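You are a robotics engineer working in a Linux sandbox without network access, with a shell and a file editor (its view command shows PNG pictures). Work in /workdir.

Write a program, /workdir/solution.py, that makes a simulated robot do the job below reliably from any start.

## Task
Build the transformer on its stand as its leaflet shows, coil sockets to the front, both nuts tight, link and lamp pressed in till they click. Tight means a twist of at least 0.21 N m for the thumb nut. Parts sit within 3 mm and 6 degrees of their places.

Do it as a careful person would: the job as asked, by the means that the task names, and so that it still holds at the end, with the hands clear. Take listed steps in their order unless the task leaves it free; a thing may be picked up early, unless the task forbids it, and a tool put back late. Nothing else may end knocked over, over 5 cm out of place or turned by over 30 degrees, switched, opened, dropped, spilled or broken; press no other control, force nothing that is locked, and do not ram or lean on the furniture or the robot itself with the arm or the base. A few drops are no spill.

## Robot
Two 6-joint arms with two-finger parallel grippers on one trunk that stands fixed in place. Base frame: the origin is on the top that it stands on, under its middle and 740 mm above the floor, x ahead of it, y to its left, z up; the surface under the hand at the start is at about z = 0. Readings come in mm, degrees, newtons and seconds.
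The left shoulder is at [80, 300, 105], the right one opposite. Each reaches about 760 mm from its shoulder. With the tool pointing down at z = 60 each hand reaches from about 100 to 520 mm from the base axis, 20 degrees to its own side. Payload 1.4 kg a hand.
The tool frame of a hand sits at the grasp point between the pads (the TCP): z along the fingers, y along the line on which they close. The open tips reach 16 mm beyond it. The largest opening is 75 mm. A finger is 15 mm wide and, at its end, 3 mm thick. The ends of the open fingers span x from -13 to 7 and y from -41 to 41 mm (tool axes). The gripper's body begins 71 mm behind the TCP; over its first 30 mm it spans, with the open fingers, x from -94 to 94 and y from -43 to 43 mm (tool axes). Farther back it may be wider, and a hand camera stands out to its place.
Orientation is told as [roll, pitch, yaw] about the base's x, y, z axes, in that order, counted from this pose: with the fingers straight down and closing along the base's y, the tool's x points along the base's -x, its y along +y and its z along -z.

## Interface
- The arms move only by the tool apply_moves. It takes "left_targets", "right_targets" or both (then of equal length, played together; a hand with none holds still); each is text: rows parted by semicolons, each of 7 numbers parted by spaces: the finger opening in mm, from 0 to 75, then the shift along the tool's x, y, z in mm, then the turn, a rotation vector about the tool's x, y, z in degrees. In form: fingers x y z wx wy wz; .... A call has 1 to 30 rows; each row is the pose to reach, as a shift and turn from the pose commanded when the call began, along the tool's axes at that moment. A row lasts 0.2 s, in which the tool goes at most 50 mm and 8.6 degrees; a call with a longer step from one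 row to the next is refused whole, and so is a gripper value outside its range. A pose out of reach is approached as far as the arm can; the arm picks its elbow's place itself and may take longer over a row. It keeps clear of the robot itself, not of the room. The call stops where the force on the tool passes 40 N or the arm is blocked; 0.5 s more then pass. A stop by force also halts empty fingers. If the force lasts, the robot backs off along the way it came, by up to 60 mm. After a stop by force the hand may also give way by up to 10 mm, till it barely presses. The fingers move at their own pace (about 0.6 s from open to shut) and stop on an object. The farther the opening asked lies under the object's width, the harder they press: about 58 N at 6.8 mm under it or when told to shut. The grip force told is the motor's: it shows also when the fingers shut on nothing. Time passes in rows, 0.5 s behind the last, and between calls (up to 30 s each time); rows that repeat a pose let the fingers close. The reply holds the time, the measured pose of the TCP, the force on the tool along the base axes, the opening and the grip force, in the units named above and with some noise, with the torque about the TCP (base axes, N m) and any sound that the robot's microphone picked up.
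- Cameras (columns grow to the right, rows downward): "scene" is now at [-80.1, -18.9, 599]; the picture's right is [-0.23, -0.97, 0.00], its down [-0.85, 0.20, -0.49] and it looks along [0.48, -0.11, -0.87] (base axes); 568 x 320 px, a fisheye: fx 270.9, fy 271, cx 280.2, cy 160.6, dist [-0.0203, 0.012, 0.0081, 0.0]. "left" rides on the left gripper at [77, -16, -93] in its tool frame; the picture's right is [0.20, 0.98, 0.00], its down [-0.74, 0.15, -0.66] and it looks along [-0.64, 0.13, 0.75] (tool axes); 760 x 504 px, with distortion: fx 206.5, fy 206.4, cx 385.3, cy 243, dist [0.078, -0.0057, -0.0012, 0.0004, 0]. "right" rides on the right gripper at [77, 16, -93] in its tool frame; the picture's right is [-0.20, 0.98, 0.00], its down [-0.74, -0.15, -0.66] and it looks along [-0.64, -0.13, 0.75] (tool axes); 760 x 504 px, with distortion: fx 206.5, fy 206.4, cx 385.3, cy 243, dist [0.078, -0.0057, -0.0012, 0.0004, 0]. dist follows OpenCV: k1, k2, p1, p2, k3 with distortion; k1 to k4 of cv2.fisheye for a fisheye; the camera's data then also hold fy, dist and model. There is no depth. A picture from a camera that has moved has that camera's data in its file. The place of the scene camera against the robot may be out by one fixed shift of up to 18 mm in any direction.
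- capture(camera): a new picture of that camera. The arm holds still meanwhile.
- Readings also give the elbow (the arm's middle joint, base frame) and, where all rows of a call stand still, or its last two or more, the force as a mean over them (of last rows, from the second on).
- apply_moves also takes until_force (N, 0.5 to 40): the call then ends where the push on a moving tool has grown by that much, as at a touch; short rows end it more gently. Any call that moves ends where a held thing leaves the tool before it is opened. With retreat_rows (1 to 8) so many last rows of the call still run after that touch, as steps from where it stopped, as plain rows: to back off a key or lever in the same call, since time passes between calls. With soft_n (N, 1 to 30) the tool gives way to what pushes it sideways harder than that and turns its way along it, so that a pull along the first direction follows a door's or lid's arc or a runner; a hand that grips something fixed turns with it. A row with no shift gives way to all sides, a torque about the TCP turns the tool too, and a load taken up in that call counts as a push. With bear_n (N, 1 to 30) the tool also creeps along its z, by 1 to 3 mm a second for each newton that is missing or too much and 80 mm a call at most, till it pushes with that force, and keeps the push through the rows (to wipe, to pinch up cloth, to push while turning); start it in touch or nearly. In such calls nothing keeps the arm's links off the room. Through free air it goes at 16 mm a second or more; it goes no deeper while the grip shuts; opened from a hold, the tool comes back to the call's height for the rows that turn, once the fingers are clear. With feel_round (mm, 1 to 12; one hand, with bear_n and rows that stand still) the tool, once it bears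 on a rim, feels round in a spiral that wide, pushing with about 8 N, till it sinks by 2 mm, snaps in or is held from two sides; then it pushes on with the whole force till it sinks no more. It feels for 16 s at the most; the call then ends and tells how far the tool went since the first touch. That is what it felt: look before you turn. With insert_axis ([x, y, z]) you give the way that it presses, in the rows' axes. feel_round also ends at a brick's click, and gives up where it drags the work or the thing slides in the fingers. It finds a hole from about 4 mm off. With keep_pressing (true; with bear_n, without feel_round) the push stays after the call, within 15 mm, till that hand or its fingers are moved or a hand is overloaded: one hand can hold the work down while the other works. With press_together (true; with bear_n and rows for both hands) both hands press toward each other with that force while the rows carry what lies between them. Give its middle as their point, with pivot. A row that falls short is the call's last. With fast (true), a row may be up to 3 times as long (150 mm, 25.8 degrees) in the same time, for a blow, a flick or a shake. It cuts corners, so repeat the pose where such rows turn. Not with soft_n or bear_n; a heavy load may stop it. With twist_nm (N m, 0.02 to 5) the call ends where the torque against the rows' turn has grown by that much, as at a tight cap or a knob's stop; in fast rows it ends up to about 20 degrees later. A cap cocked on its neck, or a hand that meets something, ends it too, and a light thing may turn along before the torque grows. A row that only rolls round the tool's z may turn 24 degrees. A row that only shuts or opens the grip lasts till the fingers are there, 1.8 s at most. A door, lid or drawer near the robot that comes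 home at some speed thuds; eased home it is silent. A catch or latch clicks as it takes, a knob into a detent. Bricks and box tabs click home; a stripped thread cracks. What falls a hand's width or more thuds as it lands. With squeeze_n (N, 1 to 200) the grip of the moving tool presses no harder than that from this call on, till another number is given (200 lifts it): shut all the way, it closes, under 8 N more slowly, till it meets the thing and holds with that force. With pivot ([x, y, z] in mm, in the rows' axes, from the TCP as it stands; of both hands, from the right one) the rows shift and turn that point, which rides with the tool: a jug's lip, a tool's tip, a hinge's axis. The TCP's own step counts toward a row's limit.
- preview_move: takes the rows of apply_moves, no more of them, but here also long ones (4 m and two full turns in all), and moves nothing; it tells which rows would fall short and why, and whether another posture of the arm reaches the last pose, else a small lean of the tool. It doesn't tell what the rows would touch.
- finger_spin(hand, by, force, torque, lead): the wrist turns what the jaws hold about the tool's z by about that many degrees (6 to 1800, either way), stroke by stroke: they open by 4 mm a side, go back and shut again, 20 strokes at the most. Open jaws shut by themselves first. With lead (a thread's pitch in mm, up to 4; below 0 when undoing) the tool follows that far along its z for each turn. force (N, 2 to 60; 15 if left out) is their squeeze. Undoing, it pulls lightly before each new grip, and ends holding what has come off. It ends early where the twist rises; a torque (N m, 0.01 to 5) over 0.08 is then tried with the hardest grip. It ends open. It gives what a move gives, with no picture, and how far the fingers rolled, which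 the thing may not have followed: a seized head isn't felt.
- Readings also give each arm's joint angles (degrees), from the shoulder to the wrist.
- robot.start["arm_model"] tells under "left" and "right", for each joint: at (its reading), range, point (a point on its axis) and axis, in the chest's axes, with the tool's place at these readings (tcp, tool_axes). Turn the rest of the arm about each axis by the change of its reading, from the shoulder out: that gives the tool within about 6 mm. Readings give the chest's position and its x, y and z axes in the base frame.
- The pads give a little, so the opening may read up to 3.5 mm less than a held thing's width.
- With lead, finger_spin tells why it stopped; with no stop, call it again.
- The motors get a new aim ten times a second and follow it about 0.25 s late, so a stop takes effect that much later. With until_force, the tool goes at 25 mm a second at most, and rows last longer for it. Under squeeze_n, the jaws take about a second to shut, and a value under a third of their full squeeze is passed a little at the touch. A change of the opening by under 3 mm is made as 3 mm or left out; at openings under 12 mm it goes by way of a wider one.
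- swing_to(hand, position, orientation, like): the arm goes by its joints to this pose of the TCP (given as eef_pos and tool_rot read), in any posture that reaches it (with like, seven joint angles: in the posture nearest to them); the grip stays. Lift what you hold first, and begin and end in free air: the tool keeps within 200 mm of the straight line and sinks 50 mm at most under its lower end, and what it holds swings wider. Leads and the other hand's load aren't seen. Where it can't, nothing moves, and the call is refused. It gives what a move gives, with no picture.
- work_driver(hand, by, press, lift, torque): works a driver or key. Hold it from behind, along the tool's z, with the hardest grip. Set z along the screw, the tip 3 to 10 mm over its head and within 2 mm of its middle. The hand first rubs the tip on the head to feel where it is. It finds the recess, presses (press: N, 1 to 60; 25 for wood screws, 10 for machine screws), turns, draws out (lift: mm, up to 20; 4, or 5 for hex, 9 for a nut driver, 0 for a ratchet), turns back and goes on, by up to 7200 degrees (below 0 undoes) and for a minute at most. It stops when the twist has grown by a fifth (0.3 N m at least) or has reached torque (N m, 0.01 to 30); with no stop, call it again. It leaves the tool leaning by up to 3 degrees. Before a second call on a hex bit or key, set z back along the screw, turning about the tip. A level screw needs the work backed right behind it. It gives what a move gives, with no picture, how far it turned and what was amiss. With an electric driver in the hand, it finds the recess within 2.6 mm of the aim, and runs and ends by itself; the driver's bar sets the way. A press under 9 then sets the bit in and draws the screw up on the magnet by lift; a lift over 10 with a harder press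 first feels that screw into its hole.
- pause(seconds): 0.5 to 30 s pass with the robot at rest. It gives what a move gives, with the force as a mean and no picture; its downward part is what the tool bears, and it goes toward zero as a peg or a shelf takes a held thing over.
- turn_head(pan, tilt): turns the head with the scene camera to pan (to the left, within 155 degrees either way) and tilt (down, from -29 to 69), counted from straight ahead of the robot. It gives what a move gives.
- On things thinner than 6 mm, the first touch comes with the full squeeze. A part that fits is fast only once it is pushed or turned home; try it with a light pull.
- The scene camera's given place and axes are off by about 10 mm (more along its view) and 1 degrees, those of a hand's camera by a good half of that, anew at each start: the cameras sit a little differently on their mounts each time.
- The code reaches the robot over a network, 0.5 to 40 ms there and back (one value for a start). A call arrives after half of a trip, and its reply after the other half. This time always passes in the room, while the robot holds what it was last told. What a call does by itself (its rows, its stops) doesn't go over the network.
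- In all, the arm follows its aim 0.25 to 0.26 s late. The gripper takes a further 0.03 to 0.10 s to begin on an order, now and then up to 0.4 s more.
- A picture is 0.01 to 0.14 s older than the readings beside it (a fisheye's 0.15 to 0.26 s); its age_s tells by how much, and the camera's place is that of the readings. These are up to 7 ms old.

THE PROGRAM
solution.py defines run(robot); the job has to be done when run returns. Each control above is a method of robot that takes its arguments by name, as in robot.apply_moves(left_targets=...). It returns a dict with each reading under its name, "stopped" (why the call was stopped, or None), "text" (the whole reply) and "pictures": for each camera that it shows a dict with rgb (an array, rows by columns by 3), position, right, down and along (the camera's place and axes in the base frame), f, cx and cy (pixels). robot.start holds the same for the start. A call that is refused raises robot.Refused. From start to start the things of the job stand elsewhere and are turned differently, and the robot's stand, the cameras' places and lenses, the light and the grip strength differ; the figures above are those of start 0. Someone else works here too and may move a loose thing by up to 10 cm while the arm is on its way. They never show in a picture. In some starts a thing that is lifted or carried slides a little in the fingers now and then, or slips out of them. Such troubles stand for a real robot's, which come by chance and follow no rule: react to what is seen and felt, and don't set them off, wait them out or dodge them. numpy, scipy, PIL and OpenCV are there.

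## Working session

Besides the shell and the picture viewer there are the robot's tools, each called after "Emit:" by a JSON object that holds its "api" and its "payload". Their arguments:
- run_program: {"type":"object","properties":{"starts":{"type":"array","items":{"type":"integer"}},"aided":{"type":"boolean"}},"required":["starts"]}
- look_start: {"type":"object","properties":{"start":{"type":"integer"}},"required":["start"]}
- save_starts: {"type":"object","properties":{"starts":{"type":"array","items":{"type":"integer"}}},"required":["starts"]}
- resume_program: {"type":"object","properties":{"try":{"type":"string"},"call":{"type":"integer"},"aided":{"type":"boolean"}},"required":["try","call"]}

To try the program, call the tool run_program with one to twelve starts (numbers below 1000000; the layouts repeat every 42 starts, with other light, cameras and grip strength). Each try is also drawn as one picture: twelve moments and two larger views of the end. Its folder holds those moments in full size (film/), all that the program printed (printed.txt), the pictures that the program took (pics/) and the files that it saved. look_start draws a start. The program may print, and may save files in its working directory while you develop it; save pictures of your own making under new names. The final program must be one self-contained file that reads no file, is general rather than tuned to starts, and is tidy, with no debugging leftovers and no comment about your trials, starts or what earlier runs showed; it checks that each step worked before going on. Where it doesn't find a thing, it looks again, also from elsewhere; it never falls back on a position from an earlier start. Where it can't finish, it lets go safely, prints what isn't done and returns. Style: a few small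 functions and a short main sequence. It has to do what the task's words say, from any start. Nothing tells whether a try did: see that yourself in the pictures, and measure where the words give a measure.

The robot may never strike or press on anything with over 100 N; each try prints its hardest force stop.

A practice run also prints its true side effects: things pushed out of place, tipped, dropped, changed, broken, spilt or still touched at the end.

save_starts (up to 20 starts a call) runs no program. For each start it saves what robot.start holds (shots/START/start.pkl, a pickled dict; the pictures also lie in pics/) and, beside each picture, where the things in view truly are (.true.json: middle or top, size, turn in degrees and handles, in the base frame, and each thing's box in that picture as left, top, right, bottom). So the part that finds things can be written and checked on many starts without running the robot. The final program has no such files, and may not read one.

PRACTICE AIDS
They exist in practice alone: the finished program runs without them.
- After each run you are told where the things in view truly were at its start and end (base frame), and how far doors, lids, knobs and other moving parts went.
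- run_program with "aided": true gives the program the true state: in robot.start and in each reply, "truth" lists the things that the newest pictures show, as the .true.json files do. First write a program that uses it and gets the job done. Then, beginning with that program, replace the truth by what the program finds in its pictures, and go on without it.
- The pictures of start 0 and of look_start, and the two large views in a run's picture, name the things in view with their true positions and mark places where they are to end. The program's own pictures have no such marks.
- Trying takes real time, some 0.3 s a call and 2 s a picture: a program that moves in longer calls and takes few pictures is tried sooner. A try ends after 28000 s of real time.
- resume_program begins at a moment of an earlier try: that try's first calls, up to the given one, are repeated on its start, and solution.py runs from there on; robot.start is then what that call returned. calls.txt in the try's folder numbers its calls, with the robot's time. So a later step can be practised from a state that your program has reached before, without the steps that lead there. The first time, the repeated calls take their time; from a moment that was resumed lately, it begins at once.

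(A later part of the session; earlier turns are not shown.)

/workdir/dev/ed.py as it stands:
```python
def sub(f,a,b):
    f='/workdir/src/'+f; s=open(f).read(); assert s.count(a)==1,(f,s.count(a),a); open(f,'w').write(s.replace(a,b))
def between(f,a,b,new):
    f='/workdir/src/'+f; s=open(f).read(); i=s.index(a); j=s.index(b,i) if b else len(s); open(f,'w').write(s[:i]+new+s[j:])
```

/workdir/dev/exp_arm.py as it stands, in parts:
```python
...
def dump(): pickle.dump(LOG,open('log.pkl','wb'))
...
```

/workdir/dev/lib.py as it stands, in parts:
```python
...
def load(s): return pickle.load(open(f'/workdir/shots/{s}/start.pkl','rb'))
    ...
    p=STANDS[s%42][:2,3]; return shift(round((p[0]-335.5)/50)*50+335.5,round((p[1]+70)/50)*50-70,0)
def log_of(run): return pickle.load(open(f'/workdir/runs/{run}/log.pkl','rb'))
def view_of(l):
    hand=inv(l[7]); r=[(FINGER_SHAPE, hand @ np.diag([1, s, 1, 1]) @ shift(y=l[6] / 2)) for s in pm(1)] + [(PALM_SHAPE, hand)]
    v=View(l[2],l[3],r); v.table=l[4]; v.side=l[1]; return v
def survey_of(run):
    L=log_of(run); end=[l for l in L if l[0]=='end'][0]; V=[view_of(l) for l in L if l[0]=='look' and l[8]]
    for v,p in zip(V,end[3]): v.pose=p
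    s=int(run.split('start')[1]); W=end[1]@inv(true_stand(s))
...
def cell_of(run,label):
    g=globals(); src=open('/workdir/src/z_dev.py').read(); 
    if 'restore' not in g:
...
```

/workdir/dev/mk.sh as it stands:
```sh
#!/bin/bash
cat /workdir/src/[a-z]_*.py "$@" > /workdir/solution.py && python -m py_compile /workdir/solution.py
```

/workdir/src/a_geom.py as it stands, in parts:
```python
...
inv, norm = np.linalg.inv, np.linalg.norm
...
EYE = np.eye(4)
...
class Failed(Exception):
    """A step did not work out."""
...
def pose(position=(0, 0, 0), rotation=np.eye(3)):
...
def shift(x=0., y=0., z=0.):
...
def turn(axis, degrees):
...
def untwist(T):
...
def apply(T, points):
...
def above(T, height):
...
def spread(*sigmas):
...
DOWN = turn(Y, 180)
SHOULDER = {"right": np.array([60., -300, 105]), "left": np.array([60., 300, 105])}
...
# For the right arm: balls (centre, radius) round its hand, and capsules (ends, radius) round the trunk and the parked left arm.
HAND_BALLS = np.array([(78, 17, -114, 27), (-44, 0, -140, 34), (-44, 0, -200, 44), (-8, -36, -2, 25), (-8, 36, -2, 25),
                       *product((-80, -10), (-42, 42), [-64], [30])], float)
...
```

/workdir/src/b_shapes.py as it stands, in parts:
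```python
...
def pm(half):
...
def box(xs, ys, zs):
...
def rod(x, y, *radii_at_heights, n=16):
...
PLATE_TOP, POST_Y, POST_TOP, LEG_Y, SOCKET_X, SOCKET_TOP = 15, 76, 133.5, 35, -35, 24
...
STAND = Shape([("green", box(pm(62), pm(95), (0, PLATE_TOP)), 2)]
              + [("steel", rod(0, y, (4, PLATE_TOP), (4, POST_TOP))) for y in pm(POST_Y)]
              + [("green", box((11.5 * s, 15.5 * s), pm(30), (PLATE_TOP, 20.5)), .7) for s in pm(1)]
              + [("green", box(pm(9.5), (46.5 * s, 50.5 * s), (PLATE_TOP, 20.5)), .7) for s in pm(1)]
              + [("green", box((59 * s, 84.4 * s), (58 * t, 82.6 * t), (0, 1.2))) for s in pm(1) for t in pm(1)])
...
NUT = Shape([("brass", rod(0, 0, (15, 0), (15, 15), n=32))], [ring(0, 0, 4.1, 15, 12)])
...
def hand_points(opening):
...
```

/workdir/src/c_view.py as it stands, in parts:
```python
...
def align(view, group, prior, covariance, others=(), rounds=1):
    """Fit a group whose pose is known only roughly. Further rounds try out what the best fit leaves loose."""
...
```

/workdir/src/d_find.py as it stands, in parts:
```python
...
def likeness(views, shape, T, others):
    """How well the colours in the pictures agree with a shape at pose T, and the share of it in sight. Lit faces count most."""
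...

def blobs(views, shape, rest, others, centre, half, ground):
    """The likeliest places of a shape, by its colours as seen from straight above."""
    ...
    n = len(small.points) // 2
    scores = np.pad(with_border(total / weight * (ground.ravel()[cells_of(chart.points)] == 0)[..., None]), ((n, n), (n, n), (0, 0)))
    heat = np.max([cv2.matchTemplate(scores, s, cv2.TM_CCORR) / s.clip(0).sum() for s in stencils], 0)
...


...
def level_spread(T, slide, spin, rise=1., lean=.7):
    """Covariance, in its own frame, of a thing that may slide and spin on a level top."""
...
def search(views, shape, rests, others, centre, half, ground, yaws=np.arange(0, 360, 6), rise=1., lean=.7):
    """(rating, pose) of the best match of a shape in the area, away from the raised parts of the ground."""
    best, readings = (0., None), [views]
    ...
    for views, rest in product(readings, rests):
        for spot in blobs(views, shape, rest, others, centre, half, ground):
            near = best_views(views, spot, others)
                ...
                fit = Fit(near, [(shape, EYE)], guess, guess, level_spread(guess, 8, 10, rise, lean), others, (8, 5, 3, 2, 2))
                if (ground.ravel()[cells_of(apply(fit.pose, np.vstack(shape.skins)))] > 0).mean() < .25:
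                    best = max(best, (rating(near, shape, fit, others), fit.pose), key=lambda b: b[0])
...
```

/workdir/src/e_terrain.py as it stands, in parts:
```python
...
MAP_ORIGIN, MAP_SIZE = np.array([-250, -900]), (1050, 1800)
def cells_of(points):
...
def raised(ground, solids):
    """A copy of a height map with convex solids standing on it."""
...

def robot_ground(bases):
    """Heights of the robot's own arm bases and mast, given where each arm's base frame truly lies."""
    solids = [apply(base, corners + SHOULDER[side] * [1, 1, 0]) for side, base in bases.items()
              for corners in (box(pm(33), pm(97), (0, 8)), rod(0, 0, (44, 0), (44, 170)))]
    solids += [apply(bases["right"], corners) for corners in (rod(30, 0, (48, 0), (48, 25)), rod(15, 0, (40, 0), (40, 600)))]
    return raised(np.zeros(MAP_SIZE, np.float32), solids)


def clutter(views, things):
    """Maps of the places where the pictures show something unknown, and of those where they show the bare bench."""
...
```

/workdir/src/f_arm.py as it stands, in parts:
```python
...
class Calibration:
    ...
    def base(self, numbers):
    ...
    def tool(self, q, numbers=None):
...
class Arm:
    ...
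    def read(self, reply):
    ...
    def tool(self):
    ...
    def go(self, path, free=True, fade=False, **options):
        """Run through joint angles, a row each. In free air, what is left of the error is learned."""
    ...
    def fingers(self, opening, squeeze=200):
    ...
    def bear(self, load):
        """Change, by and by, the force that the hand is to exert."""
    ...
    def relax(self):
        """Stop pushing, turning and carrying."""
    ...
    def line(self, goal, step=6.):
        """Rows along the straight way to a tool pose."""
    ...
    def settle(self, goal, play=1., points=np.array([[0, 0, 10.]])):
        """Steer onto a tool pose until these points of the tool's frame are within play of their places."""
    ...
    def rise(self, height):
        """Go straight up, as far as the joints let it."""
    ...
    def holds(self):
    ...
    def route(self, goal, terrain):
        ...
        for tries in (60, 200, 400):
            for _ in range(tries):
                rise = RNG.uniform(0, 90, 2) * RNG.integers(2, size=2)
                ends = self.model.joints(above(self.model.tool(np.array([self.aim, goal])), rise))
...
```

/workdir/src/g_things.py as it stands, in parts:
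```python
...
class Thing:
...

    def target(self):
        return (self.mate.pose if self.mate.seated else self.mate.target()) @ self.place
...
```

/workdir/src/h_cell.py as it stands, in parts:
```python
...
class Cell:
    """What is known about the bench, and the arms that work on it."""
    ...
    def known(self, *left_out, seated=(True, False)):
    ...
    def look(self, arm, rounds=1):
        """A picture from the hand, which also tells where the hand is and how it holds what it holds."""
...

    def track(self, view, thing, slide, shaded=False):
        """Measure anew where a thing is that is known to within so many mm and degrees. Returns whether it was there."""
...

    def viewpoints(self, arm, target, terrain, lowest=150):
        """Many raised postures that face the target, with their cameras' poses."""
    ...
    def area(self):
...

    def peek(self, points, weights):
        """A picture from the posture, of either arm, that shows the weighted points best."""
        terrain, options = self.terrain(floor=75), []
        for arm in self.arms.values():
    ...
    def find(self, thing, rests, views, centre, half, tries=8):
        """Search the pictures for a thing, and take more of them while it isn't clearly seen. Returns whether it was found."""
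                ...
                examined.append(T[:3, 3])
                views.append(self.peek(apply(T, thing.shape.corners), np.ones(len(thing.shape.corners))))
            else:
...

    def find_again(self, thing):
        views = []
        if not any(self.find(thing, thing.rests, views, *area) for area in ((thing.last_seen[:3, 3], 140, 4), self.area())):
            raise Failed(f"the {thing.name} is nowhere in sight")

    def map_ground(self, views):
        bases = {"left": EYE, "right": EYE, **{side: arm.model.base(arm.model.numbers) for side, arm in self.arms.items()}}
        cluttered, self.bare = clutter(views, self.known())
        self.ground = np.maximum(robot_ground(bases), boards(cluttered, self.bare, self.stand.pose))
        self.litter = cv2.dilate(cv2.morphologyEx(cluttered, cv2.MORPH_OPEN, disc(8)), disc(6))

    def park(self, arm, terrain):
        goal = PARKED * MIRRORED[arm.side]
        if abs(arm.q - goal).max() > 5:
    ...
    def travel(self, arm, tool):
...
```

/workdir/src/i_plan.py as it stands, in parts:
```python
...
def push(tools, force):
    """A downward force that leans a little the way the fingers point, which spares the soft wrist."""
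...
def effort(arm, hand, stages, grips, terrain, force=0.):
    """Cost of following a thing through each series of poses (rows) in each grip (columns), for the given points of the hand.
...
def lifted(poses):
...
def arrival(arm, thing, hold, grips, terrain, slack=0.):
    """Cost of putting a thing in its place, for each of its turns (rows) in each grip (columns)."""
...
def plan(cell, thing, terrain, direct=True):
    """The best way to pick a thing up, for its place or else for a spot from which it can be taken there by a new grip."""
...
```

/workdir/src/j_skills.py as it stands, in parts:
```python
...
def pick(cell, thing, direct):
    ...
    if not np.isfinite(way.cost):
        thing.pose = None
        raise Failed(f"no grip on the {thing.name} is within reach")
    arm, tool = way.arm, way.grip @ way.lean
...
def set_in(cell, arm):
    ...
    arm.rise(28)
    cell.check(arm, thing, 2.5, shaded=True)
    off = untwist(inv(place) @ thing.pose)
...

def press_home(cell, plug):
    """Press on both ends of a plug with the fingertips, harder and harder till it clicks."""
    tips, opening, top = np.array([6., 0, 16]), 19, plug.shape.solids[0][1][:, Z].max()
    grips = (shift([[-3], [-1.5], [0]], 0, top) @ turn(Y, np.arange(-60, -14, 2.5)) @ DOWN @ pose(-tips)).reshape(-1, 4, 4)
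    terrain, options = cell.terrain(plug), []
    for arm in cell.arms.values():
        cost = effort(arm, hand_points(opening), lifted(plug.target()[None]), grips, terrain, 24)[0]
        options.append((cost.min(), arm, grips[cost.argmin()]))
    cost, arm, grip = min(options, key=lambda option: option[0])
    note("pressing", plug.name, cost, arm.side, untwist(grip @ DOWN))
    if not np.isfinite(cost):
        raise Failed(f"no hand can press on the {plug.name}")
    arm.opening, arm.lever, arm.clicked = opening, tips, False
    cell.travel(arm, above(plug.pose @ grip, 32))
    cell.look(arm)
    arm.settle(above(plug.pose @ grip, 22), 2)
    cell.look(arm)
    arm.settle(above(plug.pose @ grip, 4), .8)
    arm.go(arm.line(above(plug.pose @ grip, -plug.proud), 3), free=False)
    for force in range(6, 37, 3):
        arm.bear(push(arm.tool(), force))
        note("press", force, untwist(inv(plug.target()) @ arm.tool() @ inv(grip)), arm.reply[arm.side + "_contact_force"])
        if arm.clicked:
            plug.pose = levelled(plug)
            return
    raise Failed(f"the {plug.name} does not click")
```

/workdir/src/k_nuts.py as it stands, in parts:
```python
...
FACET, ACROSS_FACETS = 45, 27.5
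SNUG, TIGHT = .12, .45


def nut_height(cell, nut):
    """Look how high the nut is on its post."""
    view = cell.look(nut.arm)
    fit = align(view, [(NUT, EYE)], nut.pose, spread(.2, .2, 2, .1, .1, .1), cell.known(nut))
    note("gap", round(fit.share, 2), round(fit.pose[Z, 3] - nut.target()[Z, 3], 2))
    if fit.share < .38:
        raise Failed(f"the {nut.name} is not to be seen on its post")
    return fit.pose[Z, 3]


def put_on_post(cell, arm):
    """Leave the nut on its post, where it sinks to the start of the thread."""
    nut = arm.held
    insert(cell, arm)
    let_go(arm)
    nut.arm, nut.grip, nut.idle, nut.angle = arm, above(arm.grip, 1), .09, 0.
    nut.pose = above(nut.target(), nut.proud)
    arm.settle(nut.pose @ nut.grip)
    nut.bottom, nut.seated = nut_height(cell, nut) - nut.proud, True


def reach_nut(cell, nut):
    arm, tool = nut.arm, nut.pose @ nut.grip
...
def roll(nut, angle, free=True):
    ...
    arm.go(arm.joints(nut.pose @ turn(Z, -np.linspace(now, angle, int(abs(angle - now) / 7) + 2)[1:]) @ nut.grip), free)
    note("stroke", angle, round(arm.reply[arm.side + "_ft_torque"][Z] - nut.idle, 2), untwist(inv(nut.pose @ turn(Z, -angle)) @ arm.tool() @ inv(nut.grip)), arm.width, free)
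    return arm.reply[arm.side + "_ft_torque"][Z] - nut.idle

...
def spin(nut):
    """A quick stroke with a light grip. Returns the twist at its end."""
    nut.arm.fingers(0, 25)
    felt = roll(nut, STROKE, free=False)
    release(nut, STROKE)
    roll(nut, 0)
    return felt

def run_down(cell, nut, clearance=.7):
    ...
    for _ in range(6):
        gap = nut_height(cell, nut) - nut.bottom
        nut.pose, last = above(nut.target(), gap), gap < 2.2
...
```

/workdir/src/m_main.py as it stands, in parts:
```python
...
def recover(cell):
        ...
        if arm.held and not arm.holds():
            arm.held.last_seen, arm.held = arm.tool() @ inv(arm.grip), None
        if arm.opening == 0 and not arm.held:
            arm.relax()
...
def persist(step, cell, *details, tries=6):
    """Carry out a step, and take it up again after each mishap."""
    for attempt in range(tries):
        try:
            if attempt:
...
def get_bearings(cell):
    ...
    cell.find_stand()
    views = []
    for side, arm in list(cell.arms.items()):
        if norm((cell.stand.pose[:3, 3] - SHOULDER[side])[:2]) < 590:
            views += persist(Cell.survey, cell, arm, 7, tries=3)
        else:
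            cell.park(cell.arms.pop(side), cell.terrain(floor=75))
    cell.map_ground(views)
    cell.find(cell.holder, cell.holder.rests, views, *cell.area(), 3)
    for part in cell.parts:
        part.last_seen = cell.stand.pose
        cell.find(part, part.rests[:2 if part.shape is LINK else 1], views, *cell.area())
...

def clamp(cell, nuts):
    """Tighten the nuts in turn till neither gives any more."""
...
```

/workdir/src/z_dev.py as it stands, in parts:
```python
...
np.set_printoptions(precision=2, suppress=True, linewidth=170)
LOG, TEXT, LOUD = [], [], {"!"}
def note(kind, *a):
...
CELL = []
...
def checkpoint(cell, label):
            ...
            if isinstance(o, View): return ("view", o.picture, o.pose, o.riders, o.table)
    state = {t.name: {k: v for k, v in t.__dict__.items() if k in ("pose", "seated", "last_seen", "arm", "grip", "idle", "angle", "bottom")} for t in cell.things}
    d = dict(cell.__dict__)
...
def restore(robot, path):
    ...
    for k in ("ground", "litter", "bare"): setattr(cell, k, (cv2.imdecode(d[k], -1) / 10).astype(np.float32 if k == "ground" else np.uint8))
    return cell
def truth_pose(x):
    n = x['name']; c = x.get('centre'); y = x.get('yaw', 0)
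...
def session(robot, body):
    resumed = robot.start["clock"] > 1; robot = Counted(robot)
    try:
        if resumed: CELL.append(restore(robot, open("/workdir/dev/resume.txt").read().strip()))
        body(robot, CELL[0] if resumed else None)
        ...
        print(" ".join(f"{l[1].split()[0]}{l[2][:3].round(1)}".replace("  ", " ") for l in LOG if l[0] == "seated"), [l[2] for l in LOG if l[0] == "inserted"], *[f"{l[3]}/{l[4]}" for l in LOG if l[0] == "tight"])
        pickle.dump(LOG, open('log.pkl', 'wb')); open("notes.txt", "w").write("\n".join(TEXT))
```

```bash
cd /workdir; export OMP_NUM_THREADS=1 OPENBLAS_NUM_THREADS=1; cat > /tmp/e5.py <<'E'
exec(open('/workdir/dev/ed.py').read())
sub('a_geom.py','(78, 17, -114, 27)','(78, 17, -114, 23)')
between('e_terrain.py','def robot_ground','def clutter','''def robot_ground(bases):
    """Heights of the feet of the robot's arms and mast, given where each arm's base frame truly lies."""
    solids = [apply(base, corners + SHOULDER[side] * [1, 1, 0]) for side, base in bases.items()
              for corners in (box(pm(33), pm(97), (0, 8)), rod(0, 0, (44, 0), (44, 50)))]
    return raised(np.zeros(MAP_SIZE, np.float32), solids + [apply(bases["right"], rod(25, 0, (50, 0), (50, 50)))])


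''')
between('j_skills.py','def press_home',None,'''def press_home(cell, plug):
    """Press on both ends of a plug with the fingertips, harder and harder till it clicks."""
    tips, opening, top = np.array([6., 0, 16]), 19, plug.shape.solids[0][1][:, Z].max()
    yaws, tilts = np.mgrid[-24:25:6, 25:55:2.5].reshape(2, -1)
    grips, terrain = shift(-1, 0, top) @ turn(Z, yaws) @ turn(Y, -tilts) @ DOWN @ pose(-tips), cell.terrain(plug)
    costs = {arm: effort(arm, hand_points(opening), lifted(plug.target()[None]), grips, terrain, 24)[0] + (yaws / 8) ** 2
             for arm in cell.arms.values()}
    arm = min(costs, key=lambda arm: costs[arm].min())
    grip = grips[costs[arm].argmin()]
    note("pressing", plug.name, costs[arm].min(), arm.side, yaws[costs[arm].argmin()], tilts[costs[arm].argmin()])
    if not np.isfinite(costs[arm].min()):
        raise Failed(f"no hand can press on the {plug.name}")
    arm.opening, arm.lever, arm.clicked = opening, tips, False
    cell.travel(arm, above(plug.pose @ grip, 32))
    for height, play in (22, 2), (4, .8):
        cell.look(arm)
        arm.settle(above(plug.pose @ grip, height), play, tips[None])
    arm.go(arm.line(above(plug.pose @ grip, -plug.proud), 3), free=False)
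    for force in range(6, 37, 3):
        arm.bear(push(arm.tool(), force))
        note("press", force, untwist(inv(plug.target()) @ arm.tool() @ inv(grip)), arm.reply[arm.side + "_contact_force"])
        if arm.clicked:
            break
    arm.relax()
    arm.rise(35)
    if not arm.clicked:
        raise Failed(f"the {plug.name} does not click")
    plug.pose = levelled(plug)
''')
E
python /tmp/e5.py; cat > dev/z18.py <<'E'
exec(open('/workdir/dev/lib.py').read())
import os
def note(*a):
    if a[0] in('plan','pressing'): print('  ',*a[1:])
class Stop(Exception): pass
def stop(*a): raise Stop
for r in sys.argv[1:]:
    ck='tight' if os.path.exists(f'/workdir/runs/{r}/ck_tight.pkl') else 'survey'
    c=cell_of(r,ck); print(r,ck,c.stand.pose[:2,3],list(c.arms)); c.travel=stop
    c.ground=np.maximum(np.where(np.isin(c.ground,(170,600))|(np.arange(1050)[:,None]<400),0,c.ground),robot_ground({'left':EYE,**{s:a.model.base(a.model.numbers) for s,a in c.arms.items()}}))
    for t in c.parts[-2:]:
        ter=c.terrain(t,turn_of=t)
        for a in c.arms.values():
            h=t.holds[0]; t0=time.time(); put=arrival(a,t,h,h.grips,ter).min(0); tilt=np.degrees(np.arccos(-h.grips[:,2,2]))
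            print('  ',t.name,a.side,{int(round(k)):float(put[abs(tilt-k)<1].min().round()) for k in np.arange(30,80,7.5) if (abs(tilt-k)<1).any()})
        if t.pose is not None: plan(c,t,ter)
        t.pose,t.seated=t.target(),True
        try: press_home(c,t)
        except (Stop,Failed): pass
E
python dev/z18.py 020_start{36,7} > /tmp/a.txt & python dev/z18.py 020_start{18,9} > /tmp/b.txt; wait; cat /tmp/a.txt /tmp/b.txt
```

```text
020_start36 tight [ 346.07 -285.87] ['right']
   link right {30: inf, 38: 43.0, 45: 15.0, 52: 17.0, 60: 19.0, 68: 26.0, 75: inf}
   link 28.0 right 0 [  0.     1.     0.     0.71   0.    -0.71 -10.25   0.    36.25] 0.0 True
   link 19.17510438375419 right -18.0 40.0
   lamp right {45: inf, 52: 62.0, 60: 33.0, 68: 31.0, 75: inf}
   lamp 54.0 right 0 [ -0.    -1.     0.     0.97   0.     0.26 -12.07   0.    19.26] 0.0 False
   lamp 66.63263558044149 right -24.0 40.0
020_start7 tight [ 334.34 -283.87] ['right']
   link right {30: inf, 38: 13.0, 45: 15.0, 52: 16.0, 60: 19.0, 68: 17.0, 75: inf}
   link 51.0 right 0 [-0.   -1.   -0.   -0.79  0.    0.61 13.49  0.   15.65] 0.0 False
   link 18.958057495265955 right -12.0 40.0
   lamp right {45: inf, 52: inf, 60: inf, 68: 26.0, 75: inf}
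   lamp 51.0 right 0 [  0.    1.    0.    1.    0.    0.  -17.    0.   22.5] 0.0 False
   lamp 62.07205938721278 right -24.0 37.5
020_start18 tight [ 345.85 -164.71] ['right', 'left']
   link right {30: inf, 38: 12.0, 45: 13.0, 52: 14.0, 60: 16.0, 68: 10.0, 75: 14.0}
   link left {30: 18.0, 38: 17.0, 45: 17.0, 52: 17.0, 60: 18.0, 68: 13.0, 75: 15.0}
   link 22.0 right 0 [  0.     1.     0.     0.92   0.    -0.38 -15.71   0.    32.51] 0.0 True
   link 12.370810218705728 right 0.0 37.5
   lamp right {45: inf, 52: 15.0, 60: 18.0, 68: 15.0, 75: 27.0}
   lamp left {45: inf, 52: inf, 60: 86.0, 68: 53.0, 75: inf}
   lamp 31.0 right 0 [ 0.    1.    0.    0.79  0.   -0.61 -9.92  0.   30.11] 0.0 True
   lamp 16.999296750876432 right -6.0 40.0
020_start9 tight [345.46 -58.97] ['right', 'left']
   link right {30: 22.0, 38: 20.0, 45: 13.0, 52: 14.0, 60: 15.0, 68: 17.0, 75: 12.0}
   link left {30: 21.0, 38: 21.0, 45: 13.0, 52: 14.0, 60: 15.0, 68: 17.0, 75: 11.0}
   link 36.0 right 0 [  0.     1.     0.     0.97   0.    -0.26 -16.42   0.    30.4 ] 0.0 True
   link 12.235404761913149 right 0.0 35.0
   lamp right {45: 29.0, 52: 14.0, 60: 16.0, 68: 9.0, 75: 12.0}
   lamp left {45: 18.0, 52: 15.0, 60: 16.0, 68: 9.0, 75: 12.0}
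   lamp 22.0 right 0 [  0.     1.     0.     0.92   0.    -0.38 -15.71   0.    29.01] 0.0 True
   lamp 12.036342317361425 right 0.0 35.0
```

```bash
cd /workdir; export OMP_NUM_THREADS=1 OPENBLAS_NUM_THREADS=1; cat > /tmp/e6.py <<'E'
exec(open('/workdir/dev/ed.py').read())
# ---- levels in the search
sub('d_find.py','def blobs(views, shape, rest, others, centre, half, ground):','def blobs(views, shape, rest, others, centre, half, level):')
sub('d_find.py','(ground.ravel()[cells_of(chart.points)] == 0)[..., None]','level[cells_of(chart.points)][..., None]')
sub('d_find.py','''    """(rating, pose) of the best match of a shape in the area, away from the raised parts of the ground."""''','''    """(rating, pose) of the best match of a shape in the area, where the ground has the height that its rest asks for."""''')
sub('d_find.py','''        for spot in blobs(views, shape, rest, others, centre, half, ground):''','''        level = abs(ground.ravel() - apply(rest, shape.corners)[:, Z].min()) < 7
        for spot in blobs(views, shape, rest, others, centre, half, level):''')
sub('d_find.py','''(ground.ravel()[cells_of(apply(fit.pose, np.vstack(shape.skins)))] > 0).mean() < .25''','''level[cells_of(apply(fit.pose, np.vstack(shape.skins)))].mean() > .7''')
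sub('h_cell.py','''        for attempt in range(tries):
            rating, T = search(views, thing.shape, rests, self.known(), centre, half, self.ground)''','''        ground = raised(self.ground, [apply(self.stand.pose, STAND.solids[0][1])])
        for attempt in range(tries):
            rating, T = search(views, thing.shape, rests, self.known(), centre, half, ground)''')
between('h_cell.py','    def find_again','    def map_ground','''    def find_again(self, thing):
        """Look where the thing was last, and at its place in case it fell in; then round about, then everywhere."""
        last, views = thing.last_seen, []
        if norm((last - self.stand.pose)[:2, 3]) < 110:
            views.append(self.peek(apply(thing.target(), thing.shape.corners)))
            thing.pose = above(thing.target(), thing.proud)
            if self.track(views[0], thing, 4, .45, .6):
                return
        thing.pose, rests = None, thing.rests + [above(rest, PLATE_TOP) for rest in thing.rests]
        if not any(self.find(thing, rests, views, *area) for area in ((last[:3, 3], 140, 4), self.area())):
            raise Failed(f"the {thing.name} is nowhere in sight")

''')
between('h_cell.py','    def track(','    def viewpoints','''    def track(self, view, thing, slide, least=.35, discoloured=.52):
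        """Measure anew where a thing is that is known to within so many mm and degrees. Returns whether it was there.

        The least share of its outline that must show is higher where the colours do not agree.
        """
        others, shape = self.known(thing), thing.shape
        fit = align(view, [(shape, EYE)], thing.pose, level_spread(thing.pose, slide, slide, slide / 3, 25 / shape.reach), others)
        alike = likeness([view], shape, fit.pose, others)[0]
        note("track", thing.name, round(fit.share, 2), round(fit.support), round(alike, 2), untwist(inv(thing.pose) @ fit.pose))
        if fit.share > (least if alike > .1 else discoloured):
            thing.pose = fit.pose
        return thing.pose is fit.pose

    def check(self, arm, thing, slide, **shares):
        """Look at a thing that should be near the hand, and give it up as lost if it isn't."""
        if not self.track(self.look(arm), thing, slide, **shares):
            thing.lose(thing.pose)
            raise Failed(f"the {thing.name} is not where it was")

''')
sub('j_skills.py','shaded=True','discoloured=.35')
sub('g_things.py','''    def target(self):''','''    def lose(self, near):
        self.pose, self.last_seen, self.seated = None, near, False

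    def target(self):''')
sub('h_cell.py','''    def peek(self, points, weights):
        """A picture from the posture, of either arm, that shows the weighted points best."""
        terrain, options = self.terrain(floor=75), []''','''    def peek(self, points, weights=1.):
        """A picture from the posture, of either arm, that shows the weighted points best."""
        terrain, options, weights = self.terrain(floor=75), [], weights * np.ones(len(points))''')
sub('h_cell.py','self.peek(apply(T, thing.shape.corners), np.ones(len(thing.shape.corners)))','self.peek(apply(T, thing.shape.corners))')
sub('h_cell.py','for attempt in range(tries):\n            rating','for _ in range(tries):\n            rating')
sub('j_skills.py','''        thing.pose = None
        raise Failed(f"no grip on''','''        thing.lose(thing.pose)
        raise Failed(f"no grip on''')
sub('j_skills.py','''        cell.look(arm)
        arm.settle(above(plug.pose @ grip, height), play, tips[None])''','''        cell.check(arm, plug, .5, least=.3, discoloured=.35)
        arm.settle(above(plug.pose @ grip, height), play, tips[None])''')
# ---- nuts
between('k_nuts.py','def nut_height','def reach_nut','''def nut_height(cell, nut):
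    """Look how high the nut is over its place. If it is not made out, go by the turns that it was given."""
    fit = align(cell.look(nut.arm), [(NUT, EYE)], nut.pose, spread(.2, .2, 2, .1, .1, .1), cell.known(nut))
    note("gap", round(fit.share, 2), round(fit.pose[Z, 3] - nut.target()[Z, 3], 2))
    return (fit.pose[Z, 3] - nut.bias if fit.share > .38 else nut.pose[Z, 3]) - nut.target()[Z, 3]


def put_on_post(cell, arm):
    """Leave the nut on its post, where it sinks to the start of the thread."""
    nut = arm.held
    insert(cell, arm)
    let_go(arm)
    nut.arm, nut.grip, nut.angle, nut.bias = arm, above(arm.grip, 1), 0., 0.
    nut.pose = above(nut.target(), nut.proud)
    arm.settle(nut.pose @ nut.grip)
    nut.bias, nut.seated = nut_height(cell, nut) - nut.proud, True


''')
sub('k_nuts.py','''round(arm.reply[arm.side + "_ft_torque"][Z] - nut.idle, 2)''','''round(arm.reply[arm.side + "_ft_torque"][Z] - IDLE, 2)''')
sub('k_nuts.py','''[Z] - nut.idle
''','''[Z] - IDLE
''')
sub('k_nuts.py','SNUG, TIGHT = .12, .45','IDLE, SNUG, TIGHT = .09, .12, .45')
sub('k_nuts.py','''    nut.arm.fingers(0, 25)
''','''    nut.arm.fingers(0, 25)
    if not nut.arm.holds():
        nut.lose(nut.pose)
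        raise Failed(f"the {nut.name} is not on its post")
''')
sub('k_nuts.py','gap = nut_height(cell, nut) - nut.bottom','gap = nut_height(cell, nut)')
sub('z_dev.py','"idle", "angle", "bottom"','"angle", "bias"')
# ---- main
sub('m_main.py','''            arm.held.last_seen, arm.held = arm.tool() @ inv(arm.grip), None
''','''            arm.held.lose(arm.tool() @ inv(arm.grip))
            arm.held = None
''')
between('m_main.py','    views = []\n    for side','    cell.map_ground(views)\n    cell.find(cell.holder','''    views = []
    for side, arm in list(cell.arms.items()):
        if norm((cell.stand.pose[:3, 3] - SHOULDER[side])[:2]) < 590:
            with suppress(Failed):
                views += persist(Cell.survey, cell, arm, 7, tries=3)
                continue
        cell.park(cell.arms.pop(side), cell.terrain(floor=75))
    if not cell.arms:
        raise Failed("neither hand's camera finds the stand")
''')
sub('m_main.py','part.last_seen = cell.stand.pose','part.lose(cell.stand.pose)')
between('m_main.py','def clamp(',None,'''def fit(cell, part):
    """Install a part. A nut is then run down its post, a plug pressed home."""
    if not part.seated:
        install(cell, part)
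    if part.proud:
        (run_down if part.shape is NUT else press_home)(cell, part)


def clamp(cell, nuts):
    """Tighten the nuts in turn till neither gives any more."""
    for nut in nuts:
        persist(tighten, cell, nut, SNUG)
    for _ in range(5):
        if max(persist(tighten, cell, nut, TIGHT) for nut in nuts) < 10:
            return
    raise Failed("the nuts keep giving")


def withdraw(cell):
    """Put down whatever is still held, and take the hands clear."""
    recover(cell)
    for arm in cell.arms.values():
        if arm.held:
            put_down(cell, arm)
    for arm in cell.arms.values():
        cell.park(arm, cell.terrain())


def build(cell, to_do):
    """The steps of the leaflet. Each is struck off the list when it is done."""
    *stack, link, lamp = cell.parts
    get_bearings(cell)
    checkpoint(cell, "survey")
    for part in stack[4], link, lamp:
        persist(bring_within_reach, cell, part)
    for part in stack:
        persist(fit, cell, part)
        to_do.remove(part.name)
        checkpoint(cell, part.name.split()[0])
    clamp(cell, stack[:4:-1])
    to_do.remove("tightening")
    checkpoint(cell, "tight")
    for part in link, lamp:
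        persist(fit, cell, part)
        to_do.remove(part.name)
        checkpoint(cell, part.name)


def run(robot):
    cell = Cell(robot)
    to_do = [part.name for part in cell.parts] + ["tightening"]
    with suppress(Failed, robot.Refused):
        build(cell, to_do)
    with suppress(Failed):
        persist(withdraw, cell, tries=3)
    print(f"Not done: {', '.join(to_do)}." if to_do else "The transformer is built.")
''')
# ---- dev log as a stream
sub('z_dev.py','''LOG, TEXT, LOUD = [], [], {"!"}''','''class Stream(list):
    file = None
    def append(self, l):
        self.file = self.file or open("log.pkl", "wb"); pickle.dump(l, self.file)
        list.append(self, l[:1] if l[0] in ("look", "move", "said") else l)
LOG, TEXT, LOUD = Stream(), [], {"!"}''')
sub('z_dev.py','''pickle.dump(LOG, open('log.pkl', 'wb')); open''','''LOG.file.close(); profile.disable(); profile.dump_stats("prof"); print(f"cpu {time.process_time():.0f} rss {resource.getrusage(0).ru_maxrss >> 10}"); open''')
sub('z_dev.py','''robot = Counted(robot)
''','''robot = Counted(robot)
    import cProfile, resource; profile = cProfile.Profile(); profile.enable()
''')
s=open('/workdir/dev/lib.py').read()
s=s.replace("def log_of(run): return pickle.load(open(f'/workdir/runs/{run}/log.pkl','rb'))","""def log_of(run):
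    f=open(f'/workdir/runs/{run}/log.pkl','rb'); L=[]
    while True:
        try: l=pickle.load(f)
        except Exception: return L
        if isinstance(l,list): return l
        L.append(l)""")
open('/workdir/dev/lib.py','w').write(s)
E
python /tmp/e6.py; grep -n "\bfit\b *=\|\bfit\b" src/[j-m]*.py | head -20; cat > dev/x1.py <<'E'
def report(cell):
    tr = [truth_pose(x) for x in cell.robot.start.get("truth", []) + cell.robot.seen]; S = cell.stand.pose
    ys = np.array([-70, -120, -170, -270]); W = S @ inv(shift(335.5 if S[0, 3] > 305 else 285.5, ys[abs(ys - S[1, 3]).argmin()]))
    out = []
    for t in cell.things[1:]:
        d = [norm((apply(W @ p[1], t.shape.middle[None]) - apply(t.pose, t.shape.middle[None]))) for p in tr if p and p[0] in t.name.split() and t.pose is not None]
        f = [l for l in LOG if l[0] == "find" and l[1] == t.name]
        if len(f) > 2 or not d or min(d) > 4: out.append(f"{t.name.split()[0]} {f[-1][2]}x{len(f)}" + (" BAD" if not d or min(d) > 4 else ""))
    print(", ".join(out))
def body(robot, cell):
    if not cell:
        robot.seen = []; cap = robot._r.capture
        def capture(**k):
            robot.n += 1; r = cap(**k); robot.seen += r.get("truth", []); return r
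        robot.capture = capture
        cell = Cell(robot); CELL.append(cell); get_bearings(cell); report(cell); checkpoint(cell, "survey")
    if not cell.parts[0].seated:
        for thing in cell.parts[4:5] + cell.parts[7:]: persist(bring_within_reach, cell, thing)
    cell.__dict__.setdefault("done", [t.name for t in cell.parts if t.seated])
    for thing in cell.parts:
        if thing.name == "link" and not hasattr(cell, "tight"):
            clamp(cell, cell.parts[6:4:-1])
            cell.tight = 1; checkpoint(cell, "tight")
        if thing.name in cell.done: continue
        persist(assemble, cell, thing); cell.done.append(thing.name)
        checkpoint(cell, thing.name.split()[0])
    persist(withdraw, cell)
    print("DONE")
def run(robot): session(robot, body)
E
sed -i 's/^def fit(cell, part)/def assemble(cell, part)/; s/persist(fit, /persist(assemble, /' src/m_main.py; dev/mk.sh dev/x1.py; grep "^ck tight" runs/020_start{36,7,18}/notes.txt; cat dev/resume.txt
```

```text
src/k_nuts.py:12:    fit = align(cell.look(nut.arm), [(NUT, EYE)], nut.pose, spread(.2, .2, 2, .1, .1, .1), cell.known(nut))
src/k_nuts.py:13:    note("gap", round(fit.share, 2), round(fit.pose[Z, 3] - nut.target()[Z, 3], 2))
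src/k_nuts.py:14:    return (fit.pose[Z, 3] - nut.bias if fit.share > .38 else nut.pose[Z, 3]) - nut.target()[Z, 3]
src/m_main.py:77:def fit(cell, part):
src/m_main.py:113:        persist(fit, cell, part)
src/m_main.py:120:        persist(fit, cell, part)
runs/020_start36/notes.txt:ck tight 608
runs/020_start7/notes.txt:ck tight 636
runs/020_start18/notes.txt:ck tight 813
/workdir/runs/018_start11/ck_tight.pkl
```

```bash
cd /workdir; python - <<'E'
exec(open('/workdir/dev/ed.py').read())
sub('z_dev.py','''    return cell
def truth_pose''','''    g = cell.ground[:400]; g[g > 50] = 50
    return cell
def truth_pose''')
E
echo /workdir/runs/020_start36/ck_tight.pkl > dev/resume.txt; dev/mk.sh dev/x1.py; sed -n '606,611p' runs/020_start36/calls.txt | cut -c1-150
```

```text
606 970.3 s apply_moves
607 971.2 s apply_moves
608 972.3 s apply_moves
609 977.4 s apply_moves
610 977.4 s capture
611 979.4 s apply_moves
```

Emit:
{"api": "resume_program", "payload": {"try": "020_start36", "call": 608, "aided": true}}

```text
start 36: the program ran to its end; ended at 1374 s after 271 calls; force stops 0; side effects: none; picture: runs/023_start36/film.png
truly, at the start (base frame, mm): iron core middle [414.0, -4.0, 35.0], turned -175.0 degrees; red coil middle [187.0, -333.0, 23.0], turned -77.0 degrees; blue coil middle [257.0, -53.0, 23.0], turned 84.0 degrees; iron yoke middle [474.0, -418.0, 10.0], turned -140.0 degrees; clamp bar middle [473.0, -188.0, 6.0], turned -100.0 degrees; thumb nut middle [357.0, -123.0, 8.0], turned 96.0 degrees; thumb nut middle [279.0, -455.0, 8.0], turned 153.0 degrees; yellow bridging link middle [348.0, -440.0, 24.0], turned -77.0 degrees; white lamp block middle [95.0, -445.0, 8.0], turned -151.0 degrees; five keycap middle [235.0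, -641.0, 7.0], turned -114.0 degrees; three keycap middle [234.0, -694.0, 7.0], turned -67.0 degrees; minus keycap middle [288.0, -638.0, 7.0], turned -70.0 degrees; equals keycap middle [288.0, -696.0, 7.0], turned -62.0 degrees; seven keycap middle [337.0, -638.0, 7.0], turned -69.0 degrees; red patch lead middle [368.0, 145.0, 3.0]; six keycap middle [338.0, -696.0, 7.0], turned -94.0 degrees
truly, at the end (base frame, mm): iron core middle [335.0, -270.0, 51.0], turned 90.0 degrees; red coil middle [324.0, -235.0, 59.0], turned -90.0 degrees; blue coil middle [325.0, -305.0, 59.0], turned -90.0 degrees; iron yoke middle [336.0, -270.0, 96.0], turned -90.0 degrees; clamp bar middle [336.0, -270.0, 112.0], turned -90.0 degrees; thumb nut middle [335.0, -346.0, 125.0], turned 80.0 degrees; thumb nut middle [335.0, -194.0, 125.0], turned 172.0 degrees; yellow bridging link middle [300.0, -235.0, 63.0], turned -88.0 degrees; white lamp block middle [301.0, -306.0, 72.0], turned 89.0 degrees; small beech holder middle [354.0, -470.0, 10.0], turned -76.0 degrees; transformer leaflet middle [633.0, -269.0, 133.0], turned -90.0 degrees; minus keycap middle [288.0, -638.0, 7.0], turned -70.0 degrees; seven keycap middle [337.0, -638.0, 7.0], turned -69.0 degrees; five keycap middle [235.0, -641.0, 7.0], turned -114.0 degrees; green banana plug middle [261.0, 47.0, 6.0], turned -90.0 degrees; zero keycap middle [391.0, -641.0, 7.0], turned -120.0 degrees
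Mishap: the lamp does not sit right.
Mishap: the lamp does not sit right.
Mishap: the lamp is not where it was.
Mishap: the lamp is not where it was.
Mishap: the lamp is not where it was.
Mishap: the lamp is not where it was.
^
  File "solution.py", line 1859, in body
    persist(assemble, cell, thing); cell.done.append(thing.name)
    ~~~~~~~^^^^^^^^^^^^^^^^^^^^^^^
  File "solution.py", line 1641, in persist
    raise Failed(reason)
<run_path>.Failed: the lamp is not where it was

link[-1.9 0.3 -0.7] lamp[ 1.9 -1.3 -2.8] lamp[-3.4 -0.9 -1.2] lamp[-0.3 -0.9 -1.6] lamp[ 0.2 -0.7 -1.8] [0, 0, 0, 0, 0]
cpu 97 rss 424
```

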